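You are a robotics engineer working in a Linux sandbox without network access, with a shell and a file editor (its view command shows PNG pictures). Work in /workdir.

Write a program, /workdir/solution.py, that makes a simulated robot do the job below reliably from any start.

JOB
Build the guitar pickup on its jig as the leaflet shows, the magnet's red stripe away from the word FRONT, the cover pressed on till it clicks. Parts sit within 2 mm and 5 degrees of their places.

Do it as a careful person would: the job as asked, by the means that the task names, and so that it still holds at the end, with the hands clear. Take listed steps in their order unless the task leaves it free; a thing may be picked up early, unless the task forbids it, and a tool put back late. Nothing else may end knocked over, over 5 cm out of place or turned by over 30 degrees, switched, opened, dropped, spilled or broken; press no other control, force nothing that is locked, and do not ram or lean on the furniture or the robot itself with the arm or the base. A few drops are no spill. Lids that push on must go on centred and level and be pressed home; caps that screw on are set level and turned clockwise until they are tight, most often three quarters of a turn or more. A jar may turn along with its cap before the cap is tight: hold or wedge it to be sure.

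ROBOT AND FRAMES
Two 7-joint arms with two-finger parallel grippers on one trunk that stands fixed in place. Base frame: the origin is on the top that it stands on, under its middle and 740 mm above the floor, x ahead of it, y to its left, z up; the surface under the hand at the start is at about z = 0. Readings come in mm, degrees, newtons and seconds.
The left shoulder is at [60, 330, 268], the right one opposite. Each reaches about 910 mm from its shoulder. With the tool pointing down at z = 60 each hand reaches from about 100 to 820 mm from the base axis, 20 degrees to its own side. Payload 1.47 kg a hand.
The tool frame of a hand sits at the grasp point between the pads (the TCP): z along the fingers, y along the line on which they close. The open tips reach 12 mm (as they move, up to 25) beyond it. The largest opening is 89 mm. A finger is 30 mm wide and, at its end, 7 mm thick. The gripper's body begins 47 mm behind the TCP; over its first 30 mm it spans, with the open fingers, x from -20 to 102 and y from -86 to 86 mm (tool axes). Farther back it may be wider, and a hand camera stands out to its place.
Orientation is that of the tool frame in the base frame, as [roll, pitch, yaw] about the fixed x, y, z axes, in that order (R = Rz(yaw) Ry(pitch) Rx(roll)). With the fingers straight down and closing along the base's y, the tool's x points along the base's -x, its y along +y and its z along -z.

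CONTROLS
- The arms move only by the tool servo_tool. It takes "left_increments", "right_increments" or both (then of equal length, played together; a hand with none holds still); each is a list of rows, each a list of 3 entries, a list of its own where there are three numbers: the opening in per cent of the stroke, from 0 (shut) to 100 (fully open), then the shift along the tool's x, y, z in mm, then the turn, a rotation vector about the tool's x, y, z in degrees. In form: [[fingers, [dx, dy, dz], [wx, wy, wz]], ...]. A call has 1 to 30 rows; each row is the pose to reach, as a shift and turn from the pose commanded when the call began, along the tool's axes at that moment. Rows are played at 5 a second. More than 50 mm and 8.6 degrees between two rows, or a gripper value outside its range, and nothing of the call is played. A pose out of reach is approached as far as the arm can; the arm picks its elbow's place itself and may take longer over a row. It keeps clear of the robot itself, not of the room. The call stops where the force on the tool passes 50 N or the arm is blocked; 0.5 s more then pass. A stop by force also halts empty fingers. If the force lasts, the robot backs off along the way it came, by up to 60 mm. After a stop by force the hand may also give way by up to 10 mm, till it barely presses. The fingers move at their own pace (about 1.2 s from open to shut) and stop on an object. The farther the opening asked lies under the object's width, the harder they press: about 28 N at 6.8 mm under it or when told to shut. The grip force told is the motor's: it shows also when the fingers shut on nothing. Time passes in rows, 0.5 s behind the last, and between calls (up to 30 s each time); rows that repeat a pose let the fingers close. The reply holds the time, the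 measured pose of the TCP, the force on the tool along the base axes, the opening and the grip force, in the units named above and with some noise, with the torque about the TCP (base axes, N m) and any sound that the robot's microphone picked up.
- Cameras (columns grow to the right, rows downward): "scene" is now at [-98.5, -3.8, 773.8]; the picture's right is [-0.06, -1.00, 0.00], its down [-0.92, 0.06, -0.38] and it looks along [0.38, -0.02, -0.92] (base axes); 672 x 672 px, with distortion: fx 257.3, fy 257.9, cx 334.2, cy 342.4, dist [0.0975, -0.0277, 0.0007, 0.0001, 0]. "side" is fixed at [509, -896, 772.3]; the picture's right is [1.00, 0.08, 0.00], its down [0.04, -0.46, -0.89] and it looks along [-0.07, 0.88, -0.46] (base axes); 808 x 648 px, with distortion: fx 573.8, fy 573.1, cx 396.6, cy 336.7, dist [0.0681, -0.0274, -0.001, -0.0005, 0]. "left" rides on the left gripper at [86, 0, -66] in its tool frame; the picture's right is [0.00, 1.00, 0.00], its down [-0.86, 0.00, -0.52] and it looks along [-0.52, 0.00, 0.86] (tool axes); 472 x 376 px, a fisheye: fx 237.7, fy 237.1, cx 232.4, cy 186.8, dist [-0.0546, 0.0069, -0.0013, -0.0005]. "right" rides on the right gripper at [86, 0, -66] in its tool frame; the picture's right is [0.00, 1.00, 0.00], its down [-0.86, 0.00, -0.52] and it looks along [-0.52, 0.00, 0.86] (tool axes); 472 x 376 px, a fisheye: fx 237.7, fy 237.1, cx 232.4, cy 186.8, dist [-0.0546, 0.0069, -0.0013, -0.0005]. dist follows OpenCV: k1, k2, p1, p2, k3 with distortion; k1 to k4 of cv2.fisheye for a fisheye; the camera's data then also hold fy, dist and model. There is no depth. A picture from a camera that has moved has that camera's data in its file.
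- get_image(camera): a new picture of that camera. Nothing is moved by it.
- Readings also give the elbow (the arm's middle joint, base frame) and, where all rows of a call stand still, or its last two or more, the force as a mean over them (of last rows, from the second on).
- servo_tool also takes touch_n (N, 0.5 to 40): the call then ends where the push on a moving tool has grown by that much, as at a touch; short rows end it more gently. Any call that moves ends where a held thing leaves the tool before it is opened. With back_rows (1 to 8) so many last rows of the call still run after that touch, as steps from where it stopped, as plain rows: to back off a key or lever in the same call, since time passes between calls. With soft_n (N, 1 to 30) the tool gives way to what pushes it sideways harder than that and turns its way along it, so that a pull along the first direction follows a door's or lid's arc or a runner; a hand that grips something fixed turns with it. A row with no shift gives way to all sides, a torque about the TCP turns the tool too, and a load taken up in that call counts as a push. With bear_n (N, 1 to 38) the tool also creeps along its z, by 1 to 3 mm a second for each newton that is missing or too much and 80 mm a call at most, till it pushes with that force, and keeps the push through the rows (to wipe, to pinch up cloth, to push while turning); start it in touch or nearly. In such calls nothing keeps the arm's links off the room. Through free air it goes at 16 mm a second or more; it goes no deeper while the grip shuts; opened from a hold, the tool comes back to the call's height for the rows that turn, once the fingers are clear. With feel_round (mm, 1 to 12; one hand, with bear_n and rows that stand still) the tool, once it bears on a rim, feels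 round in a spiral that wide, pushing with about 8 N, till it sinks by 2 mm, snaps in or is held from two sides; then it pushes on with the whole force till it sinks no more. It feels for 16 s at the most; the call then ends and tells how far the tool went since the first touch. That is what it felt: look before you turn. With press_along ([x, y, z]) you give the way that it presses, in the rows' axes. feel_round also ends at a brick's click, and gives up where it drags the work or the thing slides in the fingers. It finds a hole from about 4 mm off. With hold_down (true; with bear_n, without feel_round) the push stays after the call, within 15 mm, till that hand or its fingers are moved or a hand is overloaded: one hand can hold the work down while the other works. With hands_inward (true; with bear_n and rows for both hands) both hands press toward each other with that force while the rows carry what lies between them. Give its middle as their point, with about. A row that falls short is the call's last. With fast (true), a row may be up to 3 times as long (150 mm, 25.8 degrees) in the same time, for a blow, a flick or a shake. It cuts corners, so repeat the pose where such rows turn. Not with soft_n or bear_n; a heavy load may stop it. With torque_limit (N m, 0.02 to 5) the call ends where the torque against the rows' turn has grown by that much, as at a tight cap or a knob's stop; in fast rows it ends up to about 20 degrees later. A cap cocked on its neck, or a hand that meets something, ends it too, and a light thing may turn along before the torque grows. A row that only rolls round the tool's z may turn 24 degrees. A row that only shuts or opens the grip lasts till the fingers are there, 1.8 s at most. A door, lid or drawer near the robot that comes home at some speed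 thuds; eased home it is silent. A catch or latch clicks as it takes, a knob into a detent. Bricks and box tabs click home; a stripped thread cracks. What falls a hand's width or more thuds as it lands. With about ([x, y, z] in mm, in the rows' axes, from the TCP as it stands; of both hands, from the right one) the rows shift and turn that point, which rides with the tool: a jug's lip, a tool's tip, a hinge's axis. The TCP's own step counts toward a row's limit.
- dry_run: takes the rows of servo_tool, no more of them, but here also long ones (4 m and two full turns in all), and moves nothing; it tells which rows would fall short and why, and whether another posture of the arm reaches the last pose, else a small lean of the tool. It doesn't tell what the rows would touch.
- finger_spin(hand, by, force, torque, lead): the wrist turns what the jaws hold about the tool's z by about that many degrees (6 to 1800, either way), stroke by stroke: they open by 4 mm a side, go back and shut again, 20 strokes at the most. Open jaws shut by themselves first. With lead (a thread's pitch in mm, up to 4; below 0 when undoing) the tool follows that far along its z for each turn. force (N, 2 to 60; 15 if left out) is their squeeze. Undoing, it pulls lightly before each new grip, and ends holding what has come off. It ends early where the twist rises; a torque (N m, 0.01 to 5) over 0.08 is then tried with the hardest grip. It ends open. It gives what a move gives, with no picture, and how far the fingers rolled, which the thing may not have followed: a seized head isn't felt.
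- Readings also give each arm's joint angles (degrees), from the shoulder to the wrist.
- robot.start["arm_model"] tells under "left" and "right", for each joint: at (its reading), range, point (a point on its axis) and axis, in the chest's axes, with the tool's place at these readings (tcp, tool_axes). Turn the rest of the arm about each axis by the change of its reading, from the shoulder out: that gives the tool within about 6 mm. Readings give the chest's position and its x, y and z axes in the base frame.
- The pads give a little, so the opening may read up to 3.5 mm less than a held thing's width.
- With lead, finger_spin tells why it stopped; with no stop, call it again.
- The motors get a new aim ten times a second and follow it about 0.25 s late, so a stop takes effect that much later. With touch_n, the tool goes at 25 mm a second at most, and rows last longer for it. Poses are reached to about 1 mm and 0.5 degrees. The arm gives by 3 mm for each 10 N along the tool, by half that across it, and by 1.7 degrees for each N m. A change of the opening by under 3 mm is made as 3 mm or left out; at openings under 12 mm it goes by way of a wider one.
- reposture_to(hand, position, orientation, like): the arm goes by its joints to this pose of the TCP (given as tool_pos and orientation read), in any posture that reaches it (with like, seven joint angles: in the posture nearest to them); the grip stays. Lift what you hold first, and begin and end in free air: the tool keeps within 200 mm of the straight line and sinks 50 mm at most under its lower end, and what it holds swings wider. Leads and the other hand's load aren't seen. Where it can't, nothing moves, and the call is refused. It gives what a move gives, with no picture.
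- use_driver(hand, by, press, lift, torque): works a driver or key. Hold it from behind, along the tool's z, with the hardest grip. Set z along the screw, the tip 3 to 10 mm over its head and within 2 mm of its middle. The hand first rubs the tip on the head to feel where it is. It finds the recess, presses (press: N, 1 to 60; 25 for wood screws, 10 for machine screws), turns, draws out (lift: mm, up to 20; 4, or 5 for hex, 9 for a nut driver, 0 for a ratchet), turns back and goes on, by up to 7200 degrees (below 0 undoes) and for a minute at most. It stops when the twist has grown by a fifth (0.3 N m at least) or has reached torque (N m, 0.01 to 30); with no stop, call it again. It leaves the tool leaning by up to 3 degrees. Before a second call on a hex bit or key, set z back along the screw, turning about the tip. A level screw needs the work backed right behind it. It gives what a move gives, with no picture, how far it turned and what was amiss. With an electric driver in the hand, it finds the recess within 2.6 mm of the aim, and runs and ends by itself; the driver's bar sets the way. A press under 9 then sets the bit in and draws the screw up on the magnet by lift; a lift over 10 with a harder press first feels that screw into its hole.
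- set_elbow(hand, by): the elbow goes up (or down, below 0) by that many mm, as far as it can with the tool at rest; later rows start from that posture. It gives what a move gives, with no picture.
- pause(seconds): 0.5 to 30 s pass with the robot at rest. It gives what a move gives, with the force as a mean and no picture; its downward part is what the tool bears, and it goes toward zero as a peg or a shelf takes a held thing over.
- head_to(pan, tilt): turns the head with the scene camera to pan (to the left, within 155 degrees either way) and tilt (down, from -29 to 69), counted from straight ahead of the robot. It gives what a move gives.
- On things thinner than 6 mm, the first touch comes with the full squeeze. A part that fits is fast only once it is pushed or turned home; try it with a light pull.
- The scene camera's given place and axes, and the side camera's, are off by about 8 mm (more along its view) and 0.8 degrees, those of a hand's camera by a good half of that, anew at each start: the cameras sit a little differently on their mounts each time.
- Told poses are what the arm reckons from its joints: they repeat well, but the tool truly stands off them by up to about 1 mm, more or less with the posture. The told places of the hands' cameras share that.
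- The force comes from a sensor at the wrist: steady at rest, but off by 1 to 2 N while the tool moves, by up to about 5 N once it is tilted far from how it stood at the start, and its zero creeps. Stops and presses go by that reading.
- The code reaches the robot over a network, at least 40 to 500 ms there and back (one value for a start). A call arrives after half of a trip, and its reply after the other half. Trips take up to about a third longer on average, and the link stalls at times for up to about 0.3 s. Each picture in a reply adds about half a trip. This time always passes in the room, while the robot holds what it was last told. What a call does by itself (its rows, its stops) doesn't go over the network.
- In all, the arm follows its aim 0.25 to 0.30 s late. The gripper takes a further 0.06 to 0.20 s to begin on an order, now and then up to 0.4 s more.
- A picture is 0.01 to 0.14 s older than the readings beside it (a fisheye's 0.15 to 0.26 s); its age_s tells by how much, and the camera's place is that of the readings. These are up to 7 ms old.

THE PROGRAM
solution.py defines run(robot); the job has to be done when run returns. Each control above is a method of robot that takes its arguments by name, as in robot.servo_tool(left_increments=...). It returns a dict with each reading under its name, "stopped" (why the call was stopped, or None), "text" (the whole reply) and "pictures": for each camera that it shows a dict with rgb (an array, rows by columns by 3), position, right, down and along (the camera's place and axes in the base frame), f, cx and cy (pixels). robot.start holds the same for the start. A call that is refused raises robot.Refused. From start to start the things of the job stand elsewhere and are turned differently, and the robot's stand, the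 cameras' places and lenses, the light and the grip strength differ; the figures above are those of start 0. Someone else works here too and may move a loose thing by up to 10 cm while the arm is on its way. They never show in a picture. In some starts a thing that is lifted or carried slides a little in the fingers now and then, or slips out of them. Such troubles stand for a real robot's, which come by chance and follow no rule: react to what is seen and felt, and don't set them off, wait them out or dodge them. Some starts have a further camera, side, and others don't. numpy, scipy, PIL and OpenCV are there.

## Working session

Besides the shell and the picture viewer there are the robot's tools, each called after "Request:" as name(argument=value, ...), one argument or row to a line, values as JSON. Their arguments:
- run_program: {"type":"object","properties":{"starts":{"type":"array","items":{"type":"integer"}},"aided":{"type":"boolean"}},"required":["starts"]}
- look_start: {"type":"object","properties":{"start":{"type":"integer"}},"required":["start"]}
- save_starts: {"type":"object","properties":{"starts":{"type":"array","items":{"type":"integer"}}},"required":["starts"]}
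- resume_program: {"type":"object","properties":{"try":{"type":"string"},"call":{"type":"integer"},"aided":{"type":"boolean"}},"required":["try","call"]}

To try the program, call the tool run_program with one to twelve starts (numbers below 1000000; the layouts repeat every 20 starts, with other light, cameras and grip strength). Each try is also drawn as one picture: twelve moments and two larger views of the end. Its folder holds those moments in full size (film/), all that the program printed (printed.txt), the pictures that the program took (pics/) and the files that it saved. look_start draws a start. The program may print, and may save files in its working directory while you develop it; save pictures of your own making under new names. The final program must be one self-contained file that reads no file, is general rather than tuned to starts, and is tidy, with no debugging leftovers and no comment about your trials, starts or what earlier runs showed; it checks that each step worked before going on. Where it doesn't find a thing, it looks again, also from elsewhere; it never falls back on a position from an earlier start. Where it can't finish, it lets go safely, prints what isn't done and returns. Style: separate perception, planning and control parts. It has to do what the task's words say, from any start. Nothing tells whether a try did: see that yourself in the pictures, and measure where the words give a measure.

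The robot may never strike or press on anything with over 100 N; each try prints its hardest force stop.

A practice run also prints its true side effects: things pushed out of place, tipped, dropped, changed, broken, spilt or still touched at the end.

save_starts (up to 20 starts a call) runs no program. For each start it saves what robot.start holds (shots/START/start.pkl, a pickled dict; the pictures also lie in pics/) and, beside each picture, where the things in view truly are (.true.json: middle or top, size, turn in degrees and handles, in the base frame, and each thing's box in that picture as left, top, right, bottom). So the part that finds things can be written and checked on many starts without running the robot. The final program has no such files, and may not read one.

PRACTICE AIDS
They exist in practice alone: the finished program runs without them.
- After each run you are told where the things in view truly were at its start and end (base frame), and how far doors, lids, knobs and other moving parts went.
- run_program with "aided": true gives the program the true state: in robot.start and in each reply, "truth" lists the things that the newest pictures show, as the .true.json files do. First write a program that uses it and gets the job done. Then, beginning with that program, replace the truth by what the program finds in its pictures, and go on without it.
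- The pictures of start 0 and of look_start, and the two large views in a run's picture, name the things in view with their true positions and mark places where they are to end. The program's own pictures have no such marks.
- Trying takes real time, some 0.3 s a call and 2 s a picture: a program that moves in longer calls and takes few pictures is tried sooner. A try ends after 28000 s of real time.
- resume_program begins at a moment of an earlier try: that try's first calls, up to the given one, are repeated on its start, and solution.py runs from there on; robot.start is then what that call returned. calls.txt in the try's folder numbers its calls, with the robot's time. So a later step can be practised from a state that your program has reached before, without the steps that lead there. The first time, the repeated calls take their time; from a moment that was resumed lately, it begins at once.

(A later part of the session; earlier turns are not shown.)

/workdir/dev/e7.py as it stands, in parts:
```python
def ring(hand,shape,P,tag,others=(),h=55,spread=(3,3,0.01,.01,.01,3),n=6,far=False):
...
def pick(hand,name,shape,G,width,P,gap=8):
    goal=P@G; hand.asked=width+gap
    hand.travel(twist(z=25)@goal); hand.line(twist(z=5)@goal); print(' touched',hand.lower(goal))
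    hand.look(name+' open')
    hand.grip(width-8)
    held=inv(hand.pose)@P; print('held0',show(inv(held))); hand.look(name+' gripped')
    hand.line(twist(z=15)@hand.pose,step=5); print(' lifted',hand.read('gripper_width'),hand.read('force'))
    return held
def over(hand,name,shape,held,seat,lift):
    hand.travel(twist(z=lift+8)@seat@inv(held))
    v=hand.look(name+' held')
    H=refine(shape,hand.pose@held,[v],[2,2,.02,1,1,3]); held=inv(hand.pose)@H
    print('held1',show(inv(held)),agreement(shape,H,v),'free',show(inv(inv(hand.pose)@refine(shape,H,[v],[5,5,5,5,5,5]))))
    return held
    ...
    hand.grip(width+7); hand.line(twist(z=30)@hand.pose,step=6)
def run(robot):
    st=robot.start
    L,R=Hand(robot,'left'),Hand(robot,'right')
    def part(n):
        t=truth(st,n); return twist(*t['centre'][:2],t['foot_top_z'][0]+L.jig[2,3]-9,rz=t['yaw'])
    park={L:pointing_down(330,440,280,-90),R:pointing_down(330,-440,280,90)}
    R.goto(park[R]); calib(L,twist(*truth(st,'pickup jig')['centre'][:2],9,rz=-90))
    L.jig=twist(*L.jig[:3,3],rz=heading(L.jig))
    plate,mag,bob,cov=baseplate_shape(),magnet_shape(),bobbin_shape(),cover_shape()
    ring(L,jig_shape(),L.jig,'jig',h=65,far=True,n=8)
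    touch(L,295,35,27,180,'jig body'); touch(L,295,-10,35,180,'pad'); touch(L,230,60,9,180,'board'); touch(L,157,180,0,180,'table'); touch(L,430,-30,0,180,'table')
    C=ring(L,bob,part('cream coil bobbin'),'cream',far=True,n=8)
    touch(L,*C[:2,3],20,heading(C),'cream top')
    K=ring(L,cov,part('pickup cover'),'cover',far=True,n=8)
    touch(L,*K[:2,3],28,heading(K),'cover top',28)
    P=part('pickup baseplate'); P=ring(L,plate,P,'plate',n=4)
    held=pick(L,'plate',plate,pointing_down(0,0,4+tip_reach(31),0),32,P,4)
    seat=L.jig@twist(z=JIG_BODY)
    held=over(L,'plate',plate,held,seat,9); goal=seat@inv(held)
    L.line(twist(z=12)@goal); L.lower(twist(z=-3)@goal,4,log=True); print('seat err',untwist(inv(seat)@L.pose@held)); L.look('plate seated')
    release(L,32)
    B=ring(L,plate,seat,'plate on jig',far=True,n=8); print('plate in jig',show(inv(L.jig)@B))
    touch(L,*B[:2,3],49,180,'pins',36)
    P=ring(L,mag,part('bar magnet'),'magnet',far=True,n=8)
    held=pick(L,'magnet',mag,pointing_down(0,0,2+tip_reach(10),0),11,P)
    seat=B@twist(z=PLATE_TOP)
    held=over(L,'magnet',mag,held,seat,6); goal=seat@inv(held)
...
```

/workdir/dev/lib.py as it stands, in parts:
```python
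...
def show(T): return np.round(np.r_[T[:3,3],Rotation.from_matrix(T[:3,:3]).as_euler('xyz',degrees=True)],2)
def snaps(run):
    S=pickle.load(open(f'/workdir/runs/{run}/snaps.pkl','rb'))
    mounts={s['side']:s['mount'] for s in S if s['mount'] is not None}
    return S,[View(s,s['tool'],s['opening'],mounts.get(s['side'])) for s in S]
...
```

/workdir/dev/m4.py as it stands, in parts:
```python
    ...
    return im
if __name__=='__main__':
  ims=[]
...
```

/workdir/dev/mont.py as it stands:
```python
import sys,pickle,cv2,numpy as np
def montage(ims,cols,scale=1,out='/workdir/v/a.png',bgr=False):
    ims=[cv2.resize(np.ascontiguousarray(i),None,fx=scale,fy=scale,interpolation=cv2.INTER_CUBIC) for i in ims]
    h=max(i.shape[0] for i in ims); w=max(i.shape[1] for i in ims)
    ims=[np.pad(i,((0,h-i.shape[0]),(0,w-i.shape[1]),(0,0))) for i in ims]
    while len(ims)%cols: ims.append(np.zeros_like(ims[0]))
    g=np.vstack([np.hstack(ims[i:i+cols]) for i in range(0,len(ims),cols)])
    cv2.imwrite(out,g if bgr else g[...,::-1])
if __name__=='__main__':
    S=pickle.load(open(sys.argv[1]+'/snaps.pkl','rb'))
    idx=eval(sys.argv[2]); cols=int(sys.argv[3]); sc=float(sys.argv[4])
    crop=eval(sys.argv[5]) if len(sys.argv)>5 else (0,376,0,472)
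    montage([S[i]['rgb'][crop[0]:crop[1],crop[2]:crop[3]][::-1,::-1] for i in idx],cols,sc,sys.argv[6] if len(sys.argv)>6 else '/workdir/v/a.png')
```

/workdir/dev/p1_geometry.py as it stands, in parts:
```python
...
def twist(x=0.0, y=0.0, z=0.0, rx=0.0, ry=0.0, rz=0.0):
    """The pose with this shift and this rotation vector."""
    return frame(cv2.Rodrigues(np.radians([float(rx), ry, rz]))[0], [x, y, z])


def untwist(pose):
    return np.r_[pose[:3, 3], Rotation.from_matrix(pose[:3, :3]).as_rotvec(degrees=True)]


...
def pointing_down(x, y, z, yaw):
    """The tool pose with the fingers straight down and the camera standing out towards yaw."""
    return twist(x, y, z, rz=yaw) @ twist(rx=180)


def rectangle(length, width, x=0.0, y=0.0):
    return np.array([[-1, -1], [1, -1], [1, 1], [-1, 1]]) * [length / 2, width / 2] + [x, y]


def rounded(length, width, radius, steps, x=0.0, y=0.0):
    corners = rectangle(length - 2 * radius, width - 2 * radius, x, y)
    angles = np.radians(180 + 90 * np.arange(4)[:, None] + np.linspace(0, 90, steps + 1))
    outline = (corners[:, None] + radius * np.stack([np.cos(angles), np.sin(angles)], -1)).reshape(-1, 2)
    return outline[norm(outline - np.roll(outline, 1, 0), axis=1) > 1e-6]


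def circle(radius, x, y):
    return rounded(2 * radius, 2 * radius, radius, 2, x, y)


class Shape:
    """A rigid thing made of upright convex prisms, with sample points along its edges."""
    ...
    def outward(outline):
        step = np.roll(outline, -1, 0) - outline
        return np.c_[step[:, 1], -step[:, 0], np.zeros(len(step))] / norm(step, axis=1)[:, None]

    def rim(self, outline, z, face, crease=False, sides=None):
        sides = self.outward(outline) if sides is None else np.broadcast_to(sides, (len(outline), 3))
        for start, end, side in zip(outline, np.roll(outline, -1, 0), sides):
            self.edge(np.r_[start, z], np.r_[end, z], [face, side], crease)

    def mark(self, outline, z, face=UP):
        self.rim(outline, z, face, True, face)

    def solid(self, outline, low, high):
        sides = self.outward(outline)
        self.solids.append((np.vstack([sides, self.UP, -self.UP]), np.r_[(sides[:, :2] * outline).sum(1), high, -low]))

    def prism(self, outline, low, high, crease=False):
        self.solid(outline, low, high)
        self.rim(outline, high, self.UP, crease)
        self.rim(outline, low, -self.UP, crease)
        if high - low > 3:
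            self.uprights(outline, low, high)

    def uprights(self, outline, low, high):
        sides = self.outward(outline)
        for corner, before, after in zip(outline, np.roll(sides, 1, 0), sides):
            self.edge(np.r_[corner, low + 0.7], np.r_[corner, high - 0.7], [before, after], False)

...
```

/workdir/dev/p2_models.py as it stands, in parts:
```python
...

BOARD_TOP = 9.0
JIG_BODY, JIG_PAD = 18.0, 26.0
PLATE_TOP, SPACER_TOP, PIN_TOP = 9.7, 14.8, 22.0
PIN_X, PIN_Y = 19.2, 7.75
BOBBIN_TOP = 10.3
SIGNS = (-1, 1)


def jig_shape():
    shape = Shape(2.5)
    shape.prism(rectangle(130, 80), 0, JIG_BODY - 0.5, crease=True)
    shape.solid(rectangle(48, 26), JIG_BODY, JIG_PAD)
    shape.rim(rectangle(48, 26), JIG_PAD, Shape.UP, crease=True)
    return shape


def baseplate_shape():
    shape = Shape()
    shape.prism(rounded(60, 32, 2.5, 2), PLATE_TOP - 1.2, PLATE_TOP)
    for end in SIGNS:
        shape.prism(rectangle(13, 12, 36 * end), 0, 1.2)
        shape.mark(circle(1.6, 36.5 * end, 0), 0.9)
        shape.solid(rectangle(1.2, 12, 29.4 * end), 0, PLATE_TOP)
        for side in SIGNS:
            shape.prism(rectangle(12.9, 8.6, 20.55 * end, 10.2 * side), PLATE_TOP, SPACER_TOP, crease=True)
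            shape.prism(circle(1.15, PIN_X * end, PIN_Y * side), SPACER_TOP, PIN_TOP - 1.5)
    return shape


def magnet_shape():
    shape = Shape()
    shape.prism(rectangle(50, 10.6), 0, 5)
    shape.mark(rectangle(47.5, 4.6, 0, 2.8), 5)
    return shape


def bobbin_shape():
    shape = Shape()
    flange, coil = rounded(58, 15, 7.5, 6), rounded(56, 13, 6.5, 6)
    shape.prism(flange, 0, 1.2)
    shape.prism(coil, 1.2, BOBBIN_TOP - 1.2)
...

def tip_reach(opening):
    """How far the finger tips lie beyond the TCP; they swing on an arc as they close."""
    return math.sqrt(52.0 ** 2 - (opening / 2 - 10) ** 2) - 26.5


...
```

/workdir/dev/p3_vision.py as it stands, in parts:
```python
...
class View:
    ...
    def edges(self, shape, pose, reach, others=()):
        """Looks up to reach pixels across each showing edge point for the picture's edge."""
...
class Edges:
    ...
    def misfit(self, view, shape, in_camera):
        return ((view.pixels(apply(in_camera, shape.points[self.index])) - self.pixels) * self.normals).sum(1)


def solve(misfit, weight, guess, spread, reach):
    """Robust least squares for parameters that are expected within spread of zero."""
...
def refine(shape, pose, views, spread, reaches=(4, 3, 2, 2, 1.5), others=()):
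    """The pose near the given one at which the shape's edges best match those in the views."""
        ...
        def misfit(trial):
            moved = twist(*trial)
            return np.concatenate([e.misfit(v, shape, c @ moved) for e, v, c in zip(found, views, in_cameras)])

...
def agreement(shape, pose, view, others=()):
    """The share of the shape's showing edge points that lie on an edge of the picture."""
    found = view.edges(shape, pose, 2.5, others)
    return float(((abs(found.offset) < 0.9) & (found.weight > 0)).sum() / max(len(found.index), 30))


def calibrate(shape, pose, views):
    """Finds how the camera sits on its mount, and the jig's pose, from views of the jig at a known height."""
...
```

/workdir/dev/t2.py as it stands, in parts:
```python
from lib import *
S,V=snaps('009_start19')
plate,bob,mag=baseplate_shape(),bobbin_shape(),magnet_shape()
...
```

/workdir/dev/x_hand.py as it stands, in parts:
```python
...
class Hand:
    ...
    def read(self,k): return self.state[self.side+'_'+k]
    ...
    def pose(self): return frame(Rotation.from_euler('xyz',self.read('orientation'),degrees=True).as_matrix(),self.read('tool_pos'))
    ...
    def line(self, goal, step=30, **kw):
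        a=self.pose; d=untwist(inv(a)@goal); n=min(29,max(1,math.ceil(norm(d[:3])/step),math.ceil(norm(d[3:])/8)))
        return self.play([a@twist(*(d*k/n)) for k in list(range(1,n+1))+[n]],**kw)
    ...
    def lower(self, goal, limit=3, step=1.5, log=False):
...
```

View /workdir/v/a.png

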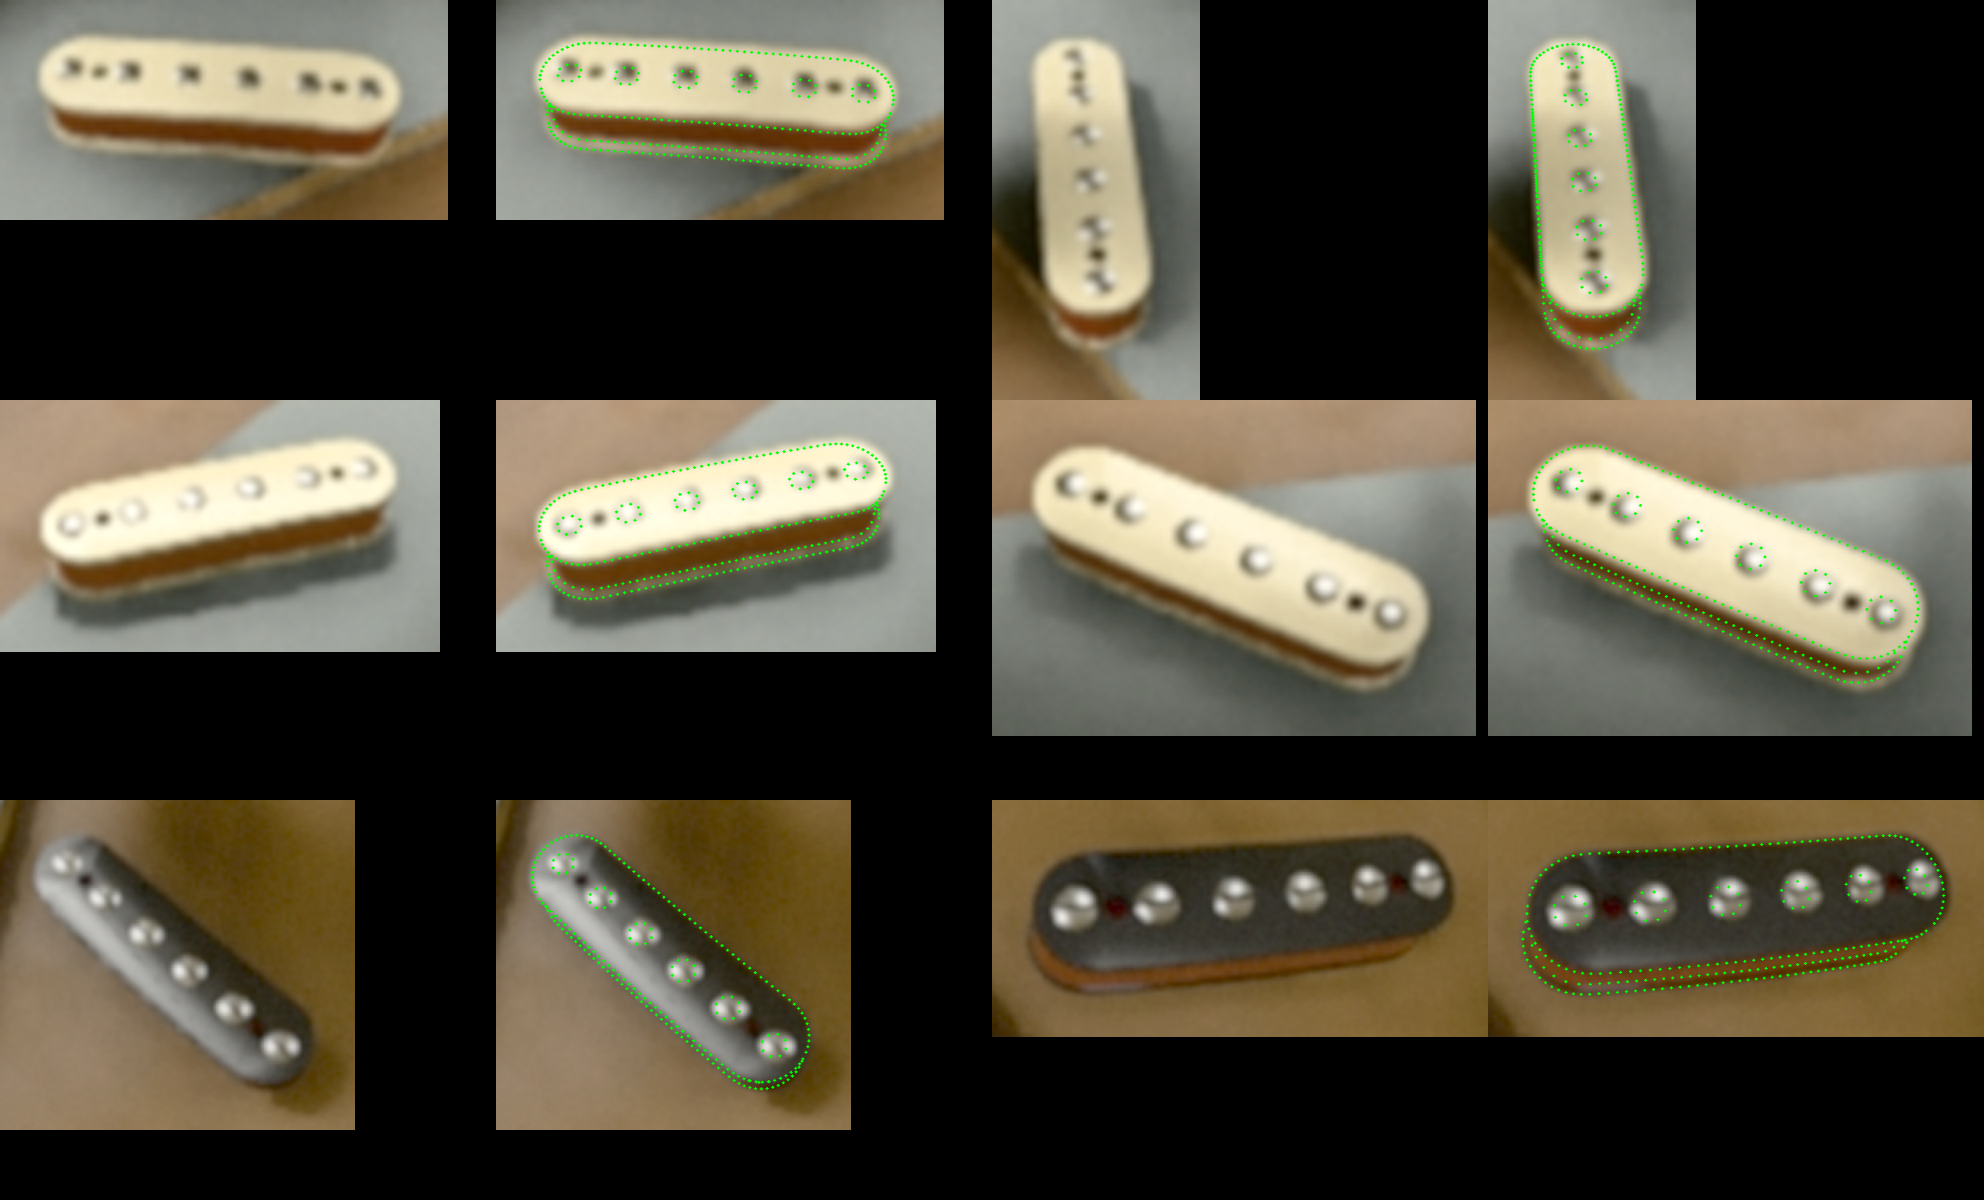

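```bash
cd /workdir; cat > dev/ba.py <<'E'
from lib import *
def b_jig(d):
    s=Shape(2.5); s.prism(rectangle(d['jL'],d['jW']),d['j0'],d['jH'],crease=True); s.solid(rectangle(d['pL'],d['pW']),17.5,d['pH']); s.rim(rectangle(d['pL'],d['pW']),d['pH'],Shape.UP,crease=True); return s
def b_bob(k):
  def f(d):
    g=lambda n:d[k+n]
    s=Shape(); fl,co=rounded(g('L'),g('W'),g('W')/2,6),rounded(g('L')-2*g('in'),g('W')-2*g('in'),g('W')/2-g('in'),6)
    s.prism(fl,g('0'),g('t0')); s.prism(co,g('t0'),g('t1')); s.prism(fl,g('t1'),g('H'))
    for p in range(6): s.mark(circle(g('pr'),g('pitch')*(p-2.5),0),g('pz'))
    return s
  return f
def b_plate(d):
    s=Shape(); s.prism(rounded(d['PL'],d['PW'],2.5,2),d['P0'],d['PT'])
    for e in SIGNS:
        s.prism(rectangle(d['fE']-29.5,d['fW'],(d['fE']+29.5)/2*e),0,d['fT']); s.solid(rectangle(1.2,12,29.4*e),0,9.2)
        for q in SIGNS:
            s.prism(rectangle(d['sx1']-d['sx0'],d['sy1']-d['sy0'],(d['sx1']+d['sx0'])/2*e,(d['sy1']+d['sy0'])/2*q),d['PT'],d['ST'],crease=True)
            s.prism(circle(d['pinr'],d['pinx']*e,d['piny']*q),d['ST'],d['pinT'])
    return s
def b_mag(d):
    s=Shape(); s.prism(rectangle(d['mL'],d['mW']),d['m0'],d['mH']); s.mark(rectangle(d['sL'],d['s1']-d['s0'],0,(d['s1']+d['s0'])/2),d['mH']); return s
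def b_cov(d):
    s=Shape(1.5); o,i,w=rounded(d['cL'],d['cW'],d['cr'],3),rounded(d['iL'],d['iW'],2,2),rounded(d['wL'],d['wW'],3,3)
    s.rim(o,d['cH'],Shape.UP); s.rim(o,d['c0'],-Shape.UP); s.uprights(o,0,18.6); s.rim(w,d['wH'],Shape.UP,True,-Shape.outward(w)); s.rim(i,0,-Shape.UP,False,-Shape.outward(i))
    for q in SIGNS:
        s.solid(rectangle(59,1.2,0,17.1*q),0.3,18.3); s.solid(rectangle(1.0,31,31.2*q,0),0.3,18.3); s.solid(rectangle(59,4.0,0,15.6*q),17.6,18.3); s.solid(rectangle(3.4,31,29.9*q,0),17.6,18.3)
    return s
D=dict(jL=130,jW=80,j0=0,jH=17.5,pL=48,pW=26,pH=26,
 **{k+n:v for k in 'CK' for n,v in dict(L=58,W=15,H=10.3,t0=1.2,t1=9.1,pr=2.1,pitch=9.6,pz=10.7,**{'in':1,'0':0}).items()},
 PL=60,PW=32,P0=8,PT=9.3,fE=42.5,fW=12,fT=1.2,sx0=14.1,sx1=27,sy0=5.9,sy1=14.5,ST=14.3,pinr=1.15,pinx=19.2,piny=7.75,pinT=20.5,
 mL=50,mW=10.6,m0=0,mH=5,sL=47.5,s0=.5,s1=5.1,cL=64,cW=36,cr=3.3,iL=61.4,iW=33,wL=55.8,wW=26.6,cH=18.6,c0=0,wH=18.6)
def ba(sets,V,mount,D,fix=(),iters=(3,2.5,2,2,1.5,1.5),dsig=0.6,fitmount=True):
    """sets: (builder, pose, view indices)"""
    D=dict(D); D0=dict(D); keys=[k for k in D if k not in fix]; poses=[s[1] for s in sets]
    for reach in iters:
        n=6+3*len(sets)+len(keys); H=np.zeros((n,n)); g=np.zeros(n); stats=[]
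        for si,(b,_,idx) in enumerate(sets):
            class Rec(dict):
                used=set()
                def __getitem__(s,k): s.used.add(k); return dict.__getitem__(s,k)
            r=Rec(D); sh=b(r); alt={}
            for k in keys:
                if k in r.used:
                    for e in (0.01,-0.01):
                        s2=b({**D,k:D[k]+e})
                        if len(s2.points)==len(sh.points): alt[k]=(s2,e); break
            P=poses[si]; er=[]
            for i in idx:
                v=V[i]; v.mount=mount; e=v.edges(sh,P,reach)
                if not len(e.index): continue
                f=lambda s,P,m:e.misfit(v,s,inv(v.told@m)@P)
                r0=f(sh,P,mount); Jm=np.zeros((len(r0),n))
                if fitmount:
                  for a in range(6): Jm[:,a]=(f(sh,P,mount@twist(*(np.eye(6)[a]*.01)))-r0)/.01
                for c,a in enumerate((0,1,5)): Jm[:,6+3*si+c]=(f(sh,P@twist(*(np.eye(6)[a]*.01)),mount)-r0)/.01
                for k,(s2,eps) in alt.items(): Jm[:,6+3*len(sets)+keys.index(k)]=(f(s2,P,mount)-r0)/eps
                w=e.weight/(1+(r0/0.5)**2); H+=Jm.T@(Jm*w[:,None]); g+=Jm.T@(w*r0); er+=list(abs(r0[e.weight>0]))
            stats.append(round(float(np.median(er)),2))
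        pr=np.r_[np.full(6+3*len(sets),1e-2),np.full(len(keys),10/dsig**2)]; off=np.r_[np.zeros(6+3*len(sets)),[D[k]-D0[k] for k in keys]]
        x=-np.linalg.solve(H+np.diag(pr),g+pr*off)
        mount=mount@twist(*x[:6]); poses=[P@twist(x[6+3*i],x[7+3*i],rz=x[8+3*i]) for i,P in enumerate(poses)]
        for k,dx in zip(keys,x[6+3*len(sets):]): D[k]+=dx
    print('mount',show(mount),'median px',stats)
    for P in poses: print('  ',show(P))
    print({k:round(float(v),2) for k,v in D.items()})
    return mount,poses,D
if __name__=='__main__':
    S,V=snaps('009_start19'); z=-0.03
    sets=[(b_jig,twist(295.4,-10.2,9+z,rz=-89.8),range(0,14)),(b_bob('C'),twist(201.08,-9.97,9+z,rz=-122.77),range(14,22)),(b_cov,twist(293.27,-150.03,9+z,rz=-90),range(22,30)),
      (b_plate,twist(157.28,96.12,z,rz=-85.13),range(30,35)),(b_plate,twist(295.26,-10.57,27+z,rz=-90.3),range(38,46)),(b_mag,twist(340.5,129.97,17+z,rz=90.37),range(46,55)),(b_bob('K'),twist(442.3,-10.23,z-.1,rz=147.07),range(62,68))]
    ba(sets,V,V[20].mount,D,fix=('Cpitch','Kpitch','pinx'))
    ba(sets,V,V[20].mount,D,fix=('Cpitch','Kpitch','pinx','CH','KH','mH','ST','PT','pH','jL','jW','cH'))
E
time python3 dev/ba.py
```

```text
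mount [-0.66 -2.58 -4.74 -0.66 -0.34  0.05] median px [0.28, 0.27, 0.27, 0.34, 0.3, 0.3, 0.29]
   [295.35  -9.96   8.97   0.     0.   -90.  ]
   [ 201.3    -9.91    8.97    0.      0.   -122.81]
   [ 293.31 -150.02    8.97    0.      0.    -89.98]
   [157.26  96.15  -0.03   0.     0.   -85.28]
   [295.2  -10.42  26.97   0.     0.   -90.46]
   [340.55 129.95  16.97   0.     0.    89.95]
   [442.32  -9.42  -0.13   0.     0.   146.85]
{'jL': 129.38, 'jW': 79.1, 'j0': 0.24, 'jH': 16.83, 'pL': 47.96, 'pW': 26.24, 'pH': 25.38, 'CL': 58.05, 'CW': 15.31, 'CH': 10.62, 'Ct0': 1.37, 'Ct1': 9.77, 'Cpr': 2.24, 'Cpitch': 9.6, 'Cpz': 10.88, 'Cin': 1.0, 'C0': -0.24, 'KL': 57.93, 'KW': 14.8, 'KH': 10.54, 'Kt0': 1.19, 'Kt1': 9.45, 'Kpr': 2.56, 'Kpitch': 9.6, 'Kpz': 11.08, 'Kin': 0.81, 'K0': 0.03, 'PL': 59.88, 'PW': 31.91, 'P0': 7.97, 'PT': 9.43, 'fE': 42.42, 'fW': 11.94, 'fT': 1.18, 'sx0': 13.99, 'sx1': 27.06, 'sy0': 5.8, 'sy1': 14.59, 'ST': 14.17, 'pinr': 1.08, 'pinx': 19.2, 'piny': 7.92, 'pinT': 20.03, 'mL': 49.67, 'mW': 10.27, 'm0': 0.11, 'mH': 4.57, 'sL': 47.48, 's0': 0.5, 's1': 5.06, 'cL': 63.59, 'cW': 35.6, 'cr': 3.3, 'iL': 61.14, 'iW': 32.89, 'wL': 55.21, 'wW': 26.28, 'cH': 18.32, 'c0': 0.18, 'wH': 18.74}
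mount [-0.65 -2.48 -5.22 -0.62 -0.35  0.03] median px [0.4, 0.31, 0.27, 0.36, 0.31, 0.35, 0.3]
   [295.42  -9.99   8.97   0.     0.   -89.93]
   [ 201.3    -9.9     8.97    0.      0.   -122.77]
   [ 293.32 -150.01    8.97    0.      0.    -89.96]
   [157.27  96.18  -0.03   0.     0.   -85.24]
   [295.2  -10.42  26.97   0.     0.   -90.44]
   [340.57 129.92  16.97   0.     0.    89.95]
   [442.42  -9.55  -0.13   0.     0.   146.88]
{'jL': 130.0, 'jW': 80.0, 'j0': 0.75, 'jH': 16.73, 'pL': 47.93, 'pW': 26.15, 'pH': 26.0, 'CL': 58.3, 'CW': 15.48, 'CH': 10.3, 'Ct0': 1.44, 'Ct1': 9.92, 'Cpr': 2.29, 'Cpitch': 9.6, 'Cpz': 10.89, 'Cin': 1.02, 'C0': -0.11, 'KL': 58.15, 'KW': 14.98, 'KH': 10.3, 'Kt0': 1.13, 'Kt1': 9.56, 'Kpr': 2.57, 'Kpitch': 9.6, 'Kpz': 11.17, 'Kin': 0.85, 'K0': 0.14, 'PL': 60.08, 'PW': 32.11, 'P0': 8.15, 'PT': 9.3, 'fE': 42.51, 'fW': 11.98, 'fT': 1.23, 'sx0': 14.04, 'sx1': 27.11, 'sy0': 5.82, 'sy1': 14.62, 'ST': 14.3, 'pinr': 1.08, 'pinx': 19.2, 'piny': 7.95, 'pinT': 20.11, 'mL': 49.72, 'mW': 10.17, 'm0': 0.07, 'mH': 5.0, 'sL': 47.54, 's0': 0.52, 's1': 5.06, 'cL': 63.67, 'cW': 35.63, 'cr': 3.22, 'iL': 61.17, 'iW': 32.94, 'wL': 55.33, 'wW': 26.37, 'cH': 18.6, 'c0': 0.14, 'wH': 18.84}
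real	0m8.235s
user	0m15.525s
sys	0m0.191s
```

```bash
cd /workdir; python3 - <<'E'
s=open('dev/p2_models.py').read()
a=s.index('BOARD_TOP = 9.0'); b=s.index('def tip_reach')
s=s[:a]+'''BOARD_TOP = 9.0
JIG_BODY, JIG_PAD = 18.0, 26.0
PLATE_TOP, SPACER_TOP, PIN_TOP = 9.3, 14.2, 21.4
PIN_X, PIN_Y = 19.2, 7.9
BOBBIN_TOP = 10.6
SIGNS = (-1, 1)


def jig_shape():
    shape = Shape(2.5)
    shape.prism(rectangle(129.4, 79.2), 0.25, JIG_BODY - 1.1, crease=True)
    shape.solid(rectangle(48, 26.2), JIG_BODY - 1.1, JIG_PAD - 0.6)
    shape.rim(rectangle(48, 26.2), JIG_PAD - 0.6, Shape.UP, crease=True)
    return shape


def baseplate_shape():
    shape = Shape()
    shape.prism(rounded(59.9, 31.9, 2.5, 2), 8, PLATE_TOP)
    for end in SIGNS:
        shape.prism(rectangle(13, 12, 35.95 * end), 0, 1.2)
        shape.solid(rectangle(1.2, 12, 29.4 * end), 0, PLATE_TOP)
        for side in SIGNS:
            shape.prism(rectangle(13.05, 8.8, 20.5 * end, 10.2 * side), PLATE_TOP, SPACER_TOP, crease=True)
            shape.prism(circle(1.1, PIN_X * end, PIN_Y * side), SPACER_TOP, PIN_TOP - 1.4)
    return shape


def magnet_shape():
    shape = Shape()
    shape.prism(rectangle(49.7, 10.3), 0.1, 4.6)
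    shape.mark(rectangle(47.5, 4.55, 0, 2.8), 4.6)
    return shape


def bobbin_shape():
    shape = Shape()
    flange, coil = rounded(58, 15.1, 7.55, 6), rounded(56.2, 13.3, 6.65, 6)
    shape.prism(flange, 0, 1.3)
    shape.prism(coil, 1.3, BOBBIN_TOP - 1)
    shape.prism(flange, BOBBIN_TOP - 1, BOBBIN_TOP)
    for pole in range(6):
        shape.mark(circle(2.4, 9.6 * (pole - 2.5), 0), BOBBIN_TOP + 0.4)
    return shape


def cover_shape():
    shape = Shape(1.5)
    outside, inside, window = rounded(63.6, 35.6, 3.3, 3), rounded(61.1, 32.9, 2, 2), rounded(55.2, 26.3, 3, 3)
    shape.rim(outside, 18.3, Shape.UP)
    shape.rim(outside, 0.2, -Shape.UP)
    shape.uprights(outside, 0, 18.5)
    shape.rim(window, 18.75, Shape.UP, True, -Shape.outward(window))
    shape.rim(inside, 0, -Shape.UP, False, -Shape.outward(inside))
    for side in SIGNS:
        shape.solid(rectangle(59, 1.2, 0, 17.1 * side), 0.3, 18.3)
        shape.solid(rectangle(1, 31, 31.2 * side, 0), 0.3, 18.3)
        shape.solid(rectangle(59, 4.4, 0, 15.4 * side), 17.6, 18.3)
        shape.solid(rectangle(4, 31, 29.6 * side, 0), 17.6, 18.3)
    return shape


'''+s[b:]
open('dev/p2_models.py','w').write(s)
E
cat > dev/t3.py <<'E'
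from lib import *
plate,bob,mag,cov=baseplate_shape(),bobbin_shape(),magnet_shape(),cover_shape()
def recal(V,idx,z):
    for i in idx: V[i].mount=np.eye(4)
    J,m=calibrate(jig_shape(),twist(295,-10,z,rz=-90),[V[i] for i in idx]); print('jig',show(J),'mount',show(m),[round(agreement(jig_shape(),J,V[i]),2) for i in idx]); return J,m
def pre(sh,P,V,idx):
    F=refine(sh,P,[V[i] for i in idx],[3,3,2,2,2,3]); P=refine(sh,P,[V[i] for i in idx],[3,3,.01,.01,.01,3]); print(' pre',show(P),'free',show(F),[round(agreement(sh,P,V[i]),2) for i in idx]); return P
def held(sh,h,v):
    H=refine(sh,v.tool@h,[v],[2,2,.02,1,1,3]); F=refine(sh,H,[v],[5]*6)
    print('   held',show(inv(h)),'->',show(inv(H)@v.tool),round(agreement(sh,H,v),2),'free',show(inv(F)@v.tool))
S,V=snaps('009_start19'); J,m=recal(V,range(6),8.9); recal(V,range(14),8.9)
for v in V: v.mount=m
P=pre(plate,twist(157,96,0,rz=-85),V,range(30,34)); h=inv(V[35].tool)@P
for i in (34,35,36,37): held(plate,h,V[i])
P=pre(mag,twist(340,130,17,rz=90),V,range(46,54)); h=inv(V[55].tool)@P
for i in (54,55,56,57): held(mag,h,V[i])
for idx in (range(14,22),(14,),(15,),(16,),(17,),(18,),(19,),(20,),(21,)): pre(bob,twist(201,-10,9,rz=-123),V,idx)
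for idx in (range(22,30),(22,),(24,),(26,),(28,)): pre(cov,twist(293,-150,9,rz=-90),V,idx)
S,V=snaps('008_start19'); JR,mR=recal(V,range(6),9.3); JL,mL=recal(V,range(6,12),8.8)
for s,v in zip(S,V): v.mount=mR if s['side']=='right' else mL
P=pre(bob,twist(446,56,0,rz=145),V,(24,25))
held(bob,inv(twist(-.73,5.34,29.4,)@twist(rz=90)@twist(rx=180)),V[26])
P=pre(cov,twist(293,-150,9.3,rz=90),V,(36,37))
held(cov,inv(twist(.5,-.49,33)@twist(rx=180)),V[38])
E
python3 dev/t3.py
```

```text
jig [295.6  -10.15   8.9    0.32   0.05 -89.83] mount [-0.76 -3.01 -5.18 -0.77 -0.32 -0.14] [0.99, 1.0, 0.97, 0.9, 0.9, 0.93]
jig [295.38  -9.93   8.9    0.14  -0.   -89.94] mount [-0.74 -2.67 -4.8  -0.7  -0.3  -0.01] [0.89, 0.98, 0.91, 0.9, 0.94, 0.91, 0.98, 0.81, 0.88, 0.93, 0.91, 0.9, 0.95, 0.98]
 pre [157.27  96.16  -0.    -0.     0.   -85.06] free [157.25  96.21  -0.12  -0.09   0.19 -85.07] [0.89, 0.8, 0.88, 0.78]
   held [  -0.07   -0.37   28.7  -180.     -0.     -0.34] -> [  -0.23   -0.45   28.7  -179.82   -0.05   -0.03] 0.81 free [  -1.08   -0.5    27.69 -179.65    0.69   -0.09]
   held [  -0.07   -0.37   28.7  -180.     -0.     -0.34] -> [  -0.26   -0.19   28.7  -179.56    0.2    -0.28] 0.81 free [  -0.78   -0.27   28.06 -179.29    0.64   -0.34]
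   held [  -0.07   -0.37   28.7  -180.     -0.     -0.34] -> [  -0.25   -0.27   28.7  -179.88   -0.19   -0.3 ] 0.81 free [  -0.79   -0.24   27.94 -179.95    0.36   -0.21]
   held [  -0.07   -0.37   28.7  -180.     -0.     -0.34] -> [   0.03   -0.09   28.7  -179.96    0.03   -0.28] 0.83 free [  -0.98   -0.18   27.54 -179.62    0.83   -0.31]
 pre [340.58 129.95  16.99  -0.     0.    90.3 ] free [340.61 129.98  16.63  -0.57  -0.02  90.27] [0.86, 0.99, 0.86, 0.95, 0.99, 0.98, 0.99, 0.96]
   held [  0.05  -0.02  27.41 179.8   -0.1    0.2 ] -> [ -0.06   0.    27.41 179.68   0.25   0.95] 0.96 free [ -0.95   0.45  25.98 178.45   1.38   1.  ]
   held [  0.05  -0.02  27.41 179.8   -0.1    0.2 ] -> [  0.03   0.66  27.41 179.71   0.48   0.  ] 0.81 free [  0.17   0.96  27.56 178.97   0.56   0.01]
   held [  0.05  -0.02  27.41 179.8   -0.1    0.2 ] -> [  1.    -0.15  27.4  179.74   0.32  -0.22] 0.89 free [  1.35   0.11  27.87 179.11   0.13  -0.18]
   held [  0.05  -0.02  27.41 179.8   -0.1    0.2 ] -> [  0.87  -0.1   27.4  179.76   0.38  -0.06] 0.8 free [  1.6   -0.02  28.29 179.59   0.03  -0.03]
 pre [ 201.32   -9.92    9.      0.     -0.   -122.64] free [ 201.18   -9.85    8.85   -0.76   -0.16 -122.62] [0.86, 0.89, 0.85, 0.85, 0.92, 0.75, 0.82, 0.57]
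 pre [ 201.56   -9.71    9.      0.     -0.   -122.59] free [ 200.99   -9.56    9.73    0.36   -1.01 -123.44] [0.87]
 pre [ 201.08   -9.95    9.     -0.      0.   -122.59] free [ 200.47  -10.15   10.15   -0.21   -0.93 -122.89] [0.9]
 pre [ 201.12  -10.      9.     -0.      0.   -122.68] free [ 200.53  -10.66   10.04   -0.75   -0.72 -122.78] [0.83]
 pre [ 201.17  -10.24    9.      0.      0.   -122.53] free [ 200.37   -8.66    7.59   -5.35    1.77 -123.2 ] [0.86]
 pre [ 201.27   -9.84    9.      0.      0.   -122.52] free [ 202.    -10.52    9.95    1.47   -0.3  -122.31] [0.91]
 pre [ 201.8    -9.97    9.      0.     -0.   -122.49] free [ 202.13  -10.08    9.53    0.68    0.01 -122.49] [0.97]
 pre [ 201.55   -9.76    9.      0.     -0.   -122.77] free [ 199.2   -10.17    7.15   -5.     -1.03 -122.2 ] [0.85]
 pre [ 201.01   -9.51    9.      0.     -0.   -122.69] free [ 201.32   -8.93   10.53    0.84    0.39 -122.51] [0.8]
 pre [ 293.29 -150.02    8.99   -0.     -0.    -89.83] free [ 293.28 -150.02    8.82   -0.01   -0.11  -89.82] [0.86, 0.86, 0.93, 0.87, 0.83, 0.75, 0.99, 0.83]
 pre [ 293.09 -149.92    9.      0.     -0.    -89.89] free [ 293.32 -150.1     8.78    0.45   -0.43  -90.14] [0.88]
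 pre [ 293.29 -150.08    9.      0.     -0.    -89.74] free [ 292.9  -150.76    9.76   -0.05   -0.73  -90.09] [0.93]
 pre [ 293.05 -150.08    9.      0.     -0.    -89.89] free [ 293.32 -150.2     9.11    0.64   -0.25  -89.67] [0.86]
 pre [ 293.31 -150.      9.      0.      0.    -89.75] free [ 293.51 -149.89    9.17    0.36    0.19  -89.89] [0.99]
jig [296.65  -9.62   9.3   -0.33   0.02 -89.99] mount [ 0.1  -4.87 13.78  0.22  0.53 -0.12] [0.96, 1.0, 0.97, 0.84, 0.99, 0.96]
jig [295.49 -10.17   8.8    0.22  -0.03 -89.88] mount [-0.97 -2.7  -5.29 -0.66 -0.23 -0.04] [0.98, 1.0, 0.94, 0.93, 0.89, 0.92]
 pre [446.97  55.38   0.     0.     0.   145.16] free [446.84  55.19   0.15   0.95   0.08 145.11] [0.92, 0.92]
   held [ -0.73   5.34  29.4  180.     0.    90.  ] -> [  -0.02    5.08   29.55 -179.98   -1.56   89.59] 0.81 free [   0.01    4.71   29.59 -179.98   -2.5    89.59]
 pre [ 294.39 -150.02    9.3    -0.      0.     90.04] free [ 294.24 -150.23    9.02    0.28    0.29   90.12] [0.99, 0.86]
   held [  0.5   -0.49  33.   180.     0.     0.  ] -> [  0.51   0.83  33.   179.83   0.31  -0.33] 0.89 free [  0.66   0.81  33.23 179.87   0.19  -0.31]
```

```bash
cd /workdir; grep -n get_image runs/009_start19/calls.txt | sed -n 61,66p
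python3 - <<'E'
s=open('/workdir/dev/e7.py').read()
s=s[:s.index('def run(robot)')]+'''def run(robot):
    L=Hand(robot,'left'); L.mount=twist(-0.74,-2.67,-4.8,-0.7,-0.3,0); L.jig=twist(295.38,-9.93,8.9,rz=-89.94)
    plate,mag,bob,cov=baseplate_shape(),magnet_shape(),bobbin_shape(),cover_shape()
    B=twist(295.2,-10.42,26.9,rz=-90.4)
    P=twist(442,-10,-0.1,rz=147); P=ring(L,bob,P,'black',n=4,h=60)
    held=pick(L,'black',bob,pointing_down(0,-3,1+tip_reach(57),90),58,P,5)
    seat=B@twist(0,-PIN_Y,SPACER_TOP,rz=180)
    held=over(L,'black',bob,held,seat,9)
    for dx,dy in [(0,v) for v in (0,-.5,.5,-1,1,-1.5,1.5,-2,2)]+[(v,0) for v in (-.5,.5,-1,1,-1.5,1.5,-2,2)]:
        goal=seat@twist(dx,dy)@inv(held)
        L.line(twist(z=13)@goal); L.lower(twist(z=8.5)@goal); e0=untwist(inv(seat)@L.pose@held)
        t=L.lower(twist(z=-2)@goal,3)
        print('try',dx,dy,e0[:3],untwist(inv(seat)@L.pose@held),L.read('force'))
        L.line(twist(z=4)@twist(z=max(0,9-(inv(seat)@L.pose@held)[2,3]))@L.pose,step=3)
        if dx+dy>0 and (dx+dy)%1==0: over(L,'black',bob,held,seat,9)
    for z in (105,60,33):
        d=untwist(inv(L.pose)@pointing_down(157,180,z,180))
        print(robot.dry_run(left_increments=[[60,list(d[:3]),list(d[3:])]]))
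'''
open('/workdir/dev/e8.py','w').write(s)
E
cat dev/p1_geometry.py dev/p2_models.py dev/p3_vision.py dev/x_hand.py dev/e8.py > solution.py
```

```text
229:229 405.6 s get_image
231:231 410.0 s get_image
242:242 433.8 s get_image
244:244 438.0 s get_image
246:246 442.4 s get_image
248:248 446.8 s get_image
```

Request:
resume_program(
  try="runs/009_start19",
  call=241,
  aided=true,
)

```text
start 19: the program ran to its end; ended at 714 s after 205 calls; force stops 0; side effects: pu black is still touched; picture: runs/010_start19/film.png
truly, at the start (base frame, mm): pickup baseplate middle [157.0, 96.0, 11.0], turned -85.0 degrees; bar magnet middle [340.0, 130.0, 20.0], turned 90.0 degrees; black coil bobbin middle [446.0, 56.0, 6.0], turned 145.0 degrees; cream coil bobbin middle [201.0, -10.0, 15.0], turned -123.0 degrees; pickup cover middle [293.0, -150.0, 19.0], turned -90.0 degrees; pickup jig middle [295.0, -10.0, 22.0], turned -90.0 degrees; guitar pickup leaflet middle [600.0, 64.0, 133.0], turned -90.0 degrees; pickup work board middle [295.0, -10.0, 9.0], turned -90.0 degrees; blue pedal lead middle [314.0, 453.0, 4.0]; blue patch plug middle [205.0, 432.0, 7.0], turned -90.0 degrees; drum pad set volume knob middle [811.0, -270.0, 84.0], turned to 0.0 degrees (shut 0.0, open 270.0); yellow pedal lead middle [314.0, -473.0, 4.0]; blue patch plug middle [205.0, 474.0, 7.0], turned -90.0 degrees
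truly, at the end (base frame, mm): pickup baseplate middle [294.0, -9.0, 42.0], turned -92.0 degrees; bar magnet middle [294.0, -8.0, 43.0], turned -92.0 degrees; black coil bobbin middle [287.0, -10.0, 64.0], turned 90.0 degrees; cream coil bobbin middle [201.0, -10.0, 15.0], turned -123.0 degrees; pickup cover middle [293.0, -150.0, 19.0], turned -90.0 degrees; pickup jig middle [295.0, -10.0, 22.0], turned -90.0 degrees; pickup work board middle [295.0, -10.0, 9.0], turned -90.0 degrees; yellow pedal lead middle [314.0, -473.0, 4.0]; yellow patch plug middle [205.0, -452.0, 7.0], turned -90.0 degrees; green pedal lead middle [314.0, -557.0, 4.0]; yellow patch plug middle [205.0, -494.0, 7.0], turned -90.0 degrees; guitar pickup leaflet middle [600.0, 64.0, 133.0], turned -90.0 degrees; green patch plug middle [205.0, -536.0, 7.0], turned -90.0 degrees; green patch plug middle [205.0, -578.0, 7.0], turned -90.0 degrees
truly, parts that move: drum pad set volume knob turns from 0 (shut) to 270 (open) degrees: 0 at the start, 0 to 0 on the way, 0 at the end
90, 'foot_top_z': [0.0, 14.0]}], 'pictures': {}}
{'stopped': None, 'text': "left hand would fall short: row 1 (row 1: the arm would meet the robot's body; short by 27.0 mm and 0.0 degrees; another posture of the arm reaches the last pose)", 'left hand would fall short': "row 1 (row 1: the arm would meet the robot's body; short by 27.0 mm and 0.0 degrees; another posture of the arm reaches the last pose)", 'truth': [{'name': 'pickup baseplate', 'centre': [294.0, -9.0, 42.0], 'size': [85.0, 32.0, 22.0], 'yaw': -92.0, 'tilt': 5, 'foot_top_z': [27.0, 56.0]}, {'name': 'bar magnet', 'centre': [294.0, -8.0, 43.0], 'size': [50.0, 11.0, 5.0], 'yaw': -92.0, 'tilt': 5, 'foot_top_z': [38.0, 47.0]}, {'name': 'black coil bobbin',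 'centre': [287.0, -10.0, 64.0], 'size': [58.0, 15.0, 11.0], 'yaw': 90.0, 'tilt': 1, 'foot_top_z': [58.0, 70.0]}, {'name': 'cream coil bobbin', 'centre': [201.0, -10.0, 15.0], 'size': [58.0, 15.0, 11.0], 'yaw': -123.0, 'tilt': 0, 'foot_top_z': [9.0, 20.0]}, {'name': 'pickup cover', 'centre': [293.0, -150.0, 19.0], 'size': [64.0, 36.0, 19.0], 'yaw': -90.0, 'tilt': 0, 'foot_top_z': [9.0, 28.0]}, {'name': 'pickup jig', 'centre': [295.0, -10.0, 22.0], 'size': [130.0, 80.0, 26.0], 'yaw': -90.0, 'tilt': 0, 'foot_top_z': [9.0, 35.0]}, {'name': 'pickup work board', 'centre': [295.0, -10.0, 9.0], 'size': [420.0, 220.0, 17.0], 'yaw': -90.0, 'tilt': 0, 'foot_top_z': [0.0, 17.0]}, {'name': 'yellow pedal lead', 'centre': [314.0, -473.0, 4.0], 'corners': [[240.0, -494.0, 7.0], [370.0, -497.0, 3.0], [369.0, -450.0, 3.0], [240.0, -452.0, 7.0]], 'top_z': 7.0}, {'name': 'yellow patch plug', 'centre': [205.0, -452.0, 7.0], 'size': [14.0, 14.0, 70.0], 'yaw': -90.0, 'tilt': 90, 'foot_top_z': [0.0, 14.0]}, {'name': 'green pedal lead', 'centre': [314.0, -557.0, 4.0], 'corners': [[240.0, -578.0, 7.0], [363.0, -582.0, 3.0], [370.0, -533.0, 3.0], [240.0, -536.0, 7.0]], 'top_z': 7.0}, {'name': 'yellow patch plug', 'centre': [205.0, -494.0, 7.0], 'size': [14.0, 14.0, 70.0], 'yaw': -90.0, 'tilt': 90, 'foot_top_z': [0.0, 14.0]}, {'name': 'guitar pickup leaflet', 'centre': [600.0, 64.0, 133.0], 'size': [420.0, 193.0, 265.0], 'yaw': -90.0, 'tilt': 0, 'foot_top_z': [0.0, 265.0]}, {'name': 'green patch plug', 'centre': [205.0, -536.0, 7.0], 'size': [14.0, 14.0, 70.0], 'yaw': -90.0, 'tilt': 90, 'foot_top_z': [0.0, 14.0]}, {'name': 'green patch plug', 'centre': [205.0, -578.0, 7.0], 'size': [14.0, 14.0, 70.0], 'yaw': -90.0, 'tilt': 90, 'foot_top_z': [0.0, 14.0]}], 'pictures': {}}
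```

```bash
cd /workdir; sed "s/'truth':.*//" runs/010_start19/printed.txt | cut -c1-330; python3 dev/mont.py runs/010_start19 "list(range(4,len(S)))" 4 2 "(110,330,120,350)" v/a.png
```

```text
black [442.11  -9.44  -0.1    0.    -0.   146.75] [0.95, 0.82, 0.79, 0.84] free [442.06  -9.57  -0.18   1.24  -0.05 146.75]
 touched True
 grip 50 57.7 26.9 [-1.7, 2.1, 9.8]
held0 [  -0.46   -2.74   29.6  -179.9     0.     89.95]
 lifted 57.7 [0.5, -0.1, 0.1]
held1 [  -0.73   -3.84   29.57 -179.81   -0.5    89.87] 0.7019230769230769 free [  -0.68   -3.35   30.34 -179.71   -1.19   89.7 ]
try 0 0 [0.19 0.84 8.43] [-0.02  0.28  0.44  0.1  -0.09 -0.27] [-1.5, 3.2, 8.1]
try 0 -0.5 [-0.32 -0.67  8.03] [-0.07 -0.42  0.34  0.1   0.01 -0.27] [-1.6, 2.2, 7.2]
try 0 0.5 [0.06 0.33 8.83] [-0.09  0.38  0.34  0.1   0.01  0.03] [-1.4, 3.4, 7.9]
try 0 -1 [-0.4  -1.77  8.43] [-0.03 -0.67  0.24  0.2  -0.09 -0.07] [-4.3, 1.8, 8.1]
try 0 1 [0.66 0.74 8.03] [-0.55  1.13  7.33 -0.    0.31  0.04] [-0.2, 0.3, 3.8]
held1 [  -0.15   -3.55   29.55 -179.82   -0.92   89.74] 0.678343949044586 free [  -0.14   -3.62   29.54 -179.83   -1.15   89.77]
try 0 -1.5 [-0.44 -1.57  8.93] [-0.48 -1.72  7.24  0.1   0.01  0.03] [-0.8, 1.2, 5.7]
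try 0 1.5 [-0.47  1.62  8.03] [0.15 1.19 7.33 0.1  0.11 0.04] [-0.4, 1.2, 5.3]
try 0 -2 [-0.58 -1.57  8.03] [-0.02 -2.67  7.43 -0.    0.11  0.04] [0.9, 0.9, 4.4]
try 0 2 [-0.31  2.28  8.23] [-0.11  1.32  7.43 -0.01 -0.09 -0.57] [-0.9, 0.0, 3.9]
held1 [   0.11   -3.48   29.56 -179.81   -0.71   89.47] 0.6878980891719745 free [   0.12   -3.22   29.92 -179.8    -0.97   89.49]
try -0.5 0 [-1.04 -0.12  8.53] [-0.28 -0.47  0.34  0.2  -0.19  0.03] [-1.0, 4.9, 5.8]
try 0.5 0 [ 1.06 -0.01  8.54] [ 0.01 -0.37  0.43 -0.    0.01  0.03] [-0.2, 0.8, 6.3]
try -1 0 [-0.49 -0.42  8.54] [-1.04 -0.32  7.34  0.1  -0.09  0.03] [-0.7, 2.1, 7.3]
try 1 0 [ 0.58 -0.27  8.9 ] [ 0.91 -0.31  0.24  0.1   0.01  0.03] [-2.6, 0.5, 9.7]
held1 [   0.25   -3.41   29.56 -179.59   -0.65   89.43] 0.6412698412698413 free [   0.38   -3.41   29.6  -179.33   -0.76   89.21]
try -1.5 0 [-1.71 -0.18  8.93] [-2.35 -0.58  7.33 -0.    0.11  0.14] [-0.3, 0.8, 3.3]
try 1.5 0 [ 1.45 -0.16  8.23] [ 1.1  -0.21  0.34  0.1   0.01  0.13] [-1.2, -0.5, 7.2]
try -2 0 [-2.36 -0.14  8.94] [-2.3   0.57  7.24  0.1   0.01  0.13] [-0.4, 1.8, 4.9]
try 2 0 [ 1.8  -0.2   8.14] [ 1.34 -0.31  0.35  0.3   0.01 -0.37] [-1.6, -2.1, 7.9]
held1 [  -0.29   -3.4    29.57 -179.68   -0.58   89.58] 0.6719745222929936 free [  -0.19   -3.43   29.54 -179.46   -0.61   89.37]
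{'stopped': None, 'text': 'every row is in reach', 'every row is in reach': '', 
{'stopped': None, 'text': 'every row is in reach', 'every row is in reach': '', 
{'stopped': None, 'text': "left hand would fall short: row 1 (row 1: the arm would meet the robot's body; short by 27.0 mm and 0.0 degrees; another posture of the arm reaches the last pose)", 'left hand would fall short': "row 1 (row 1: the arm would meet the robot's body; short by 27.0 mm and 0.0 degrees; another posture of the
```

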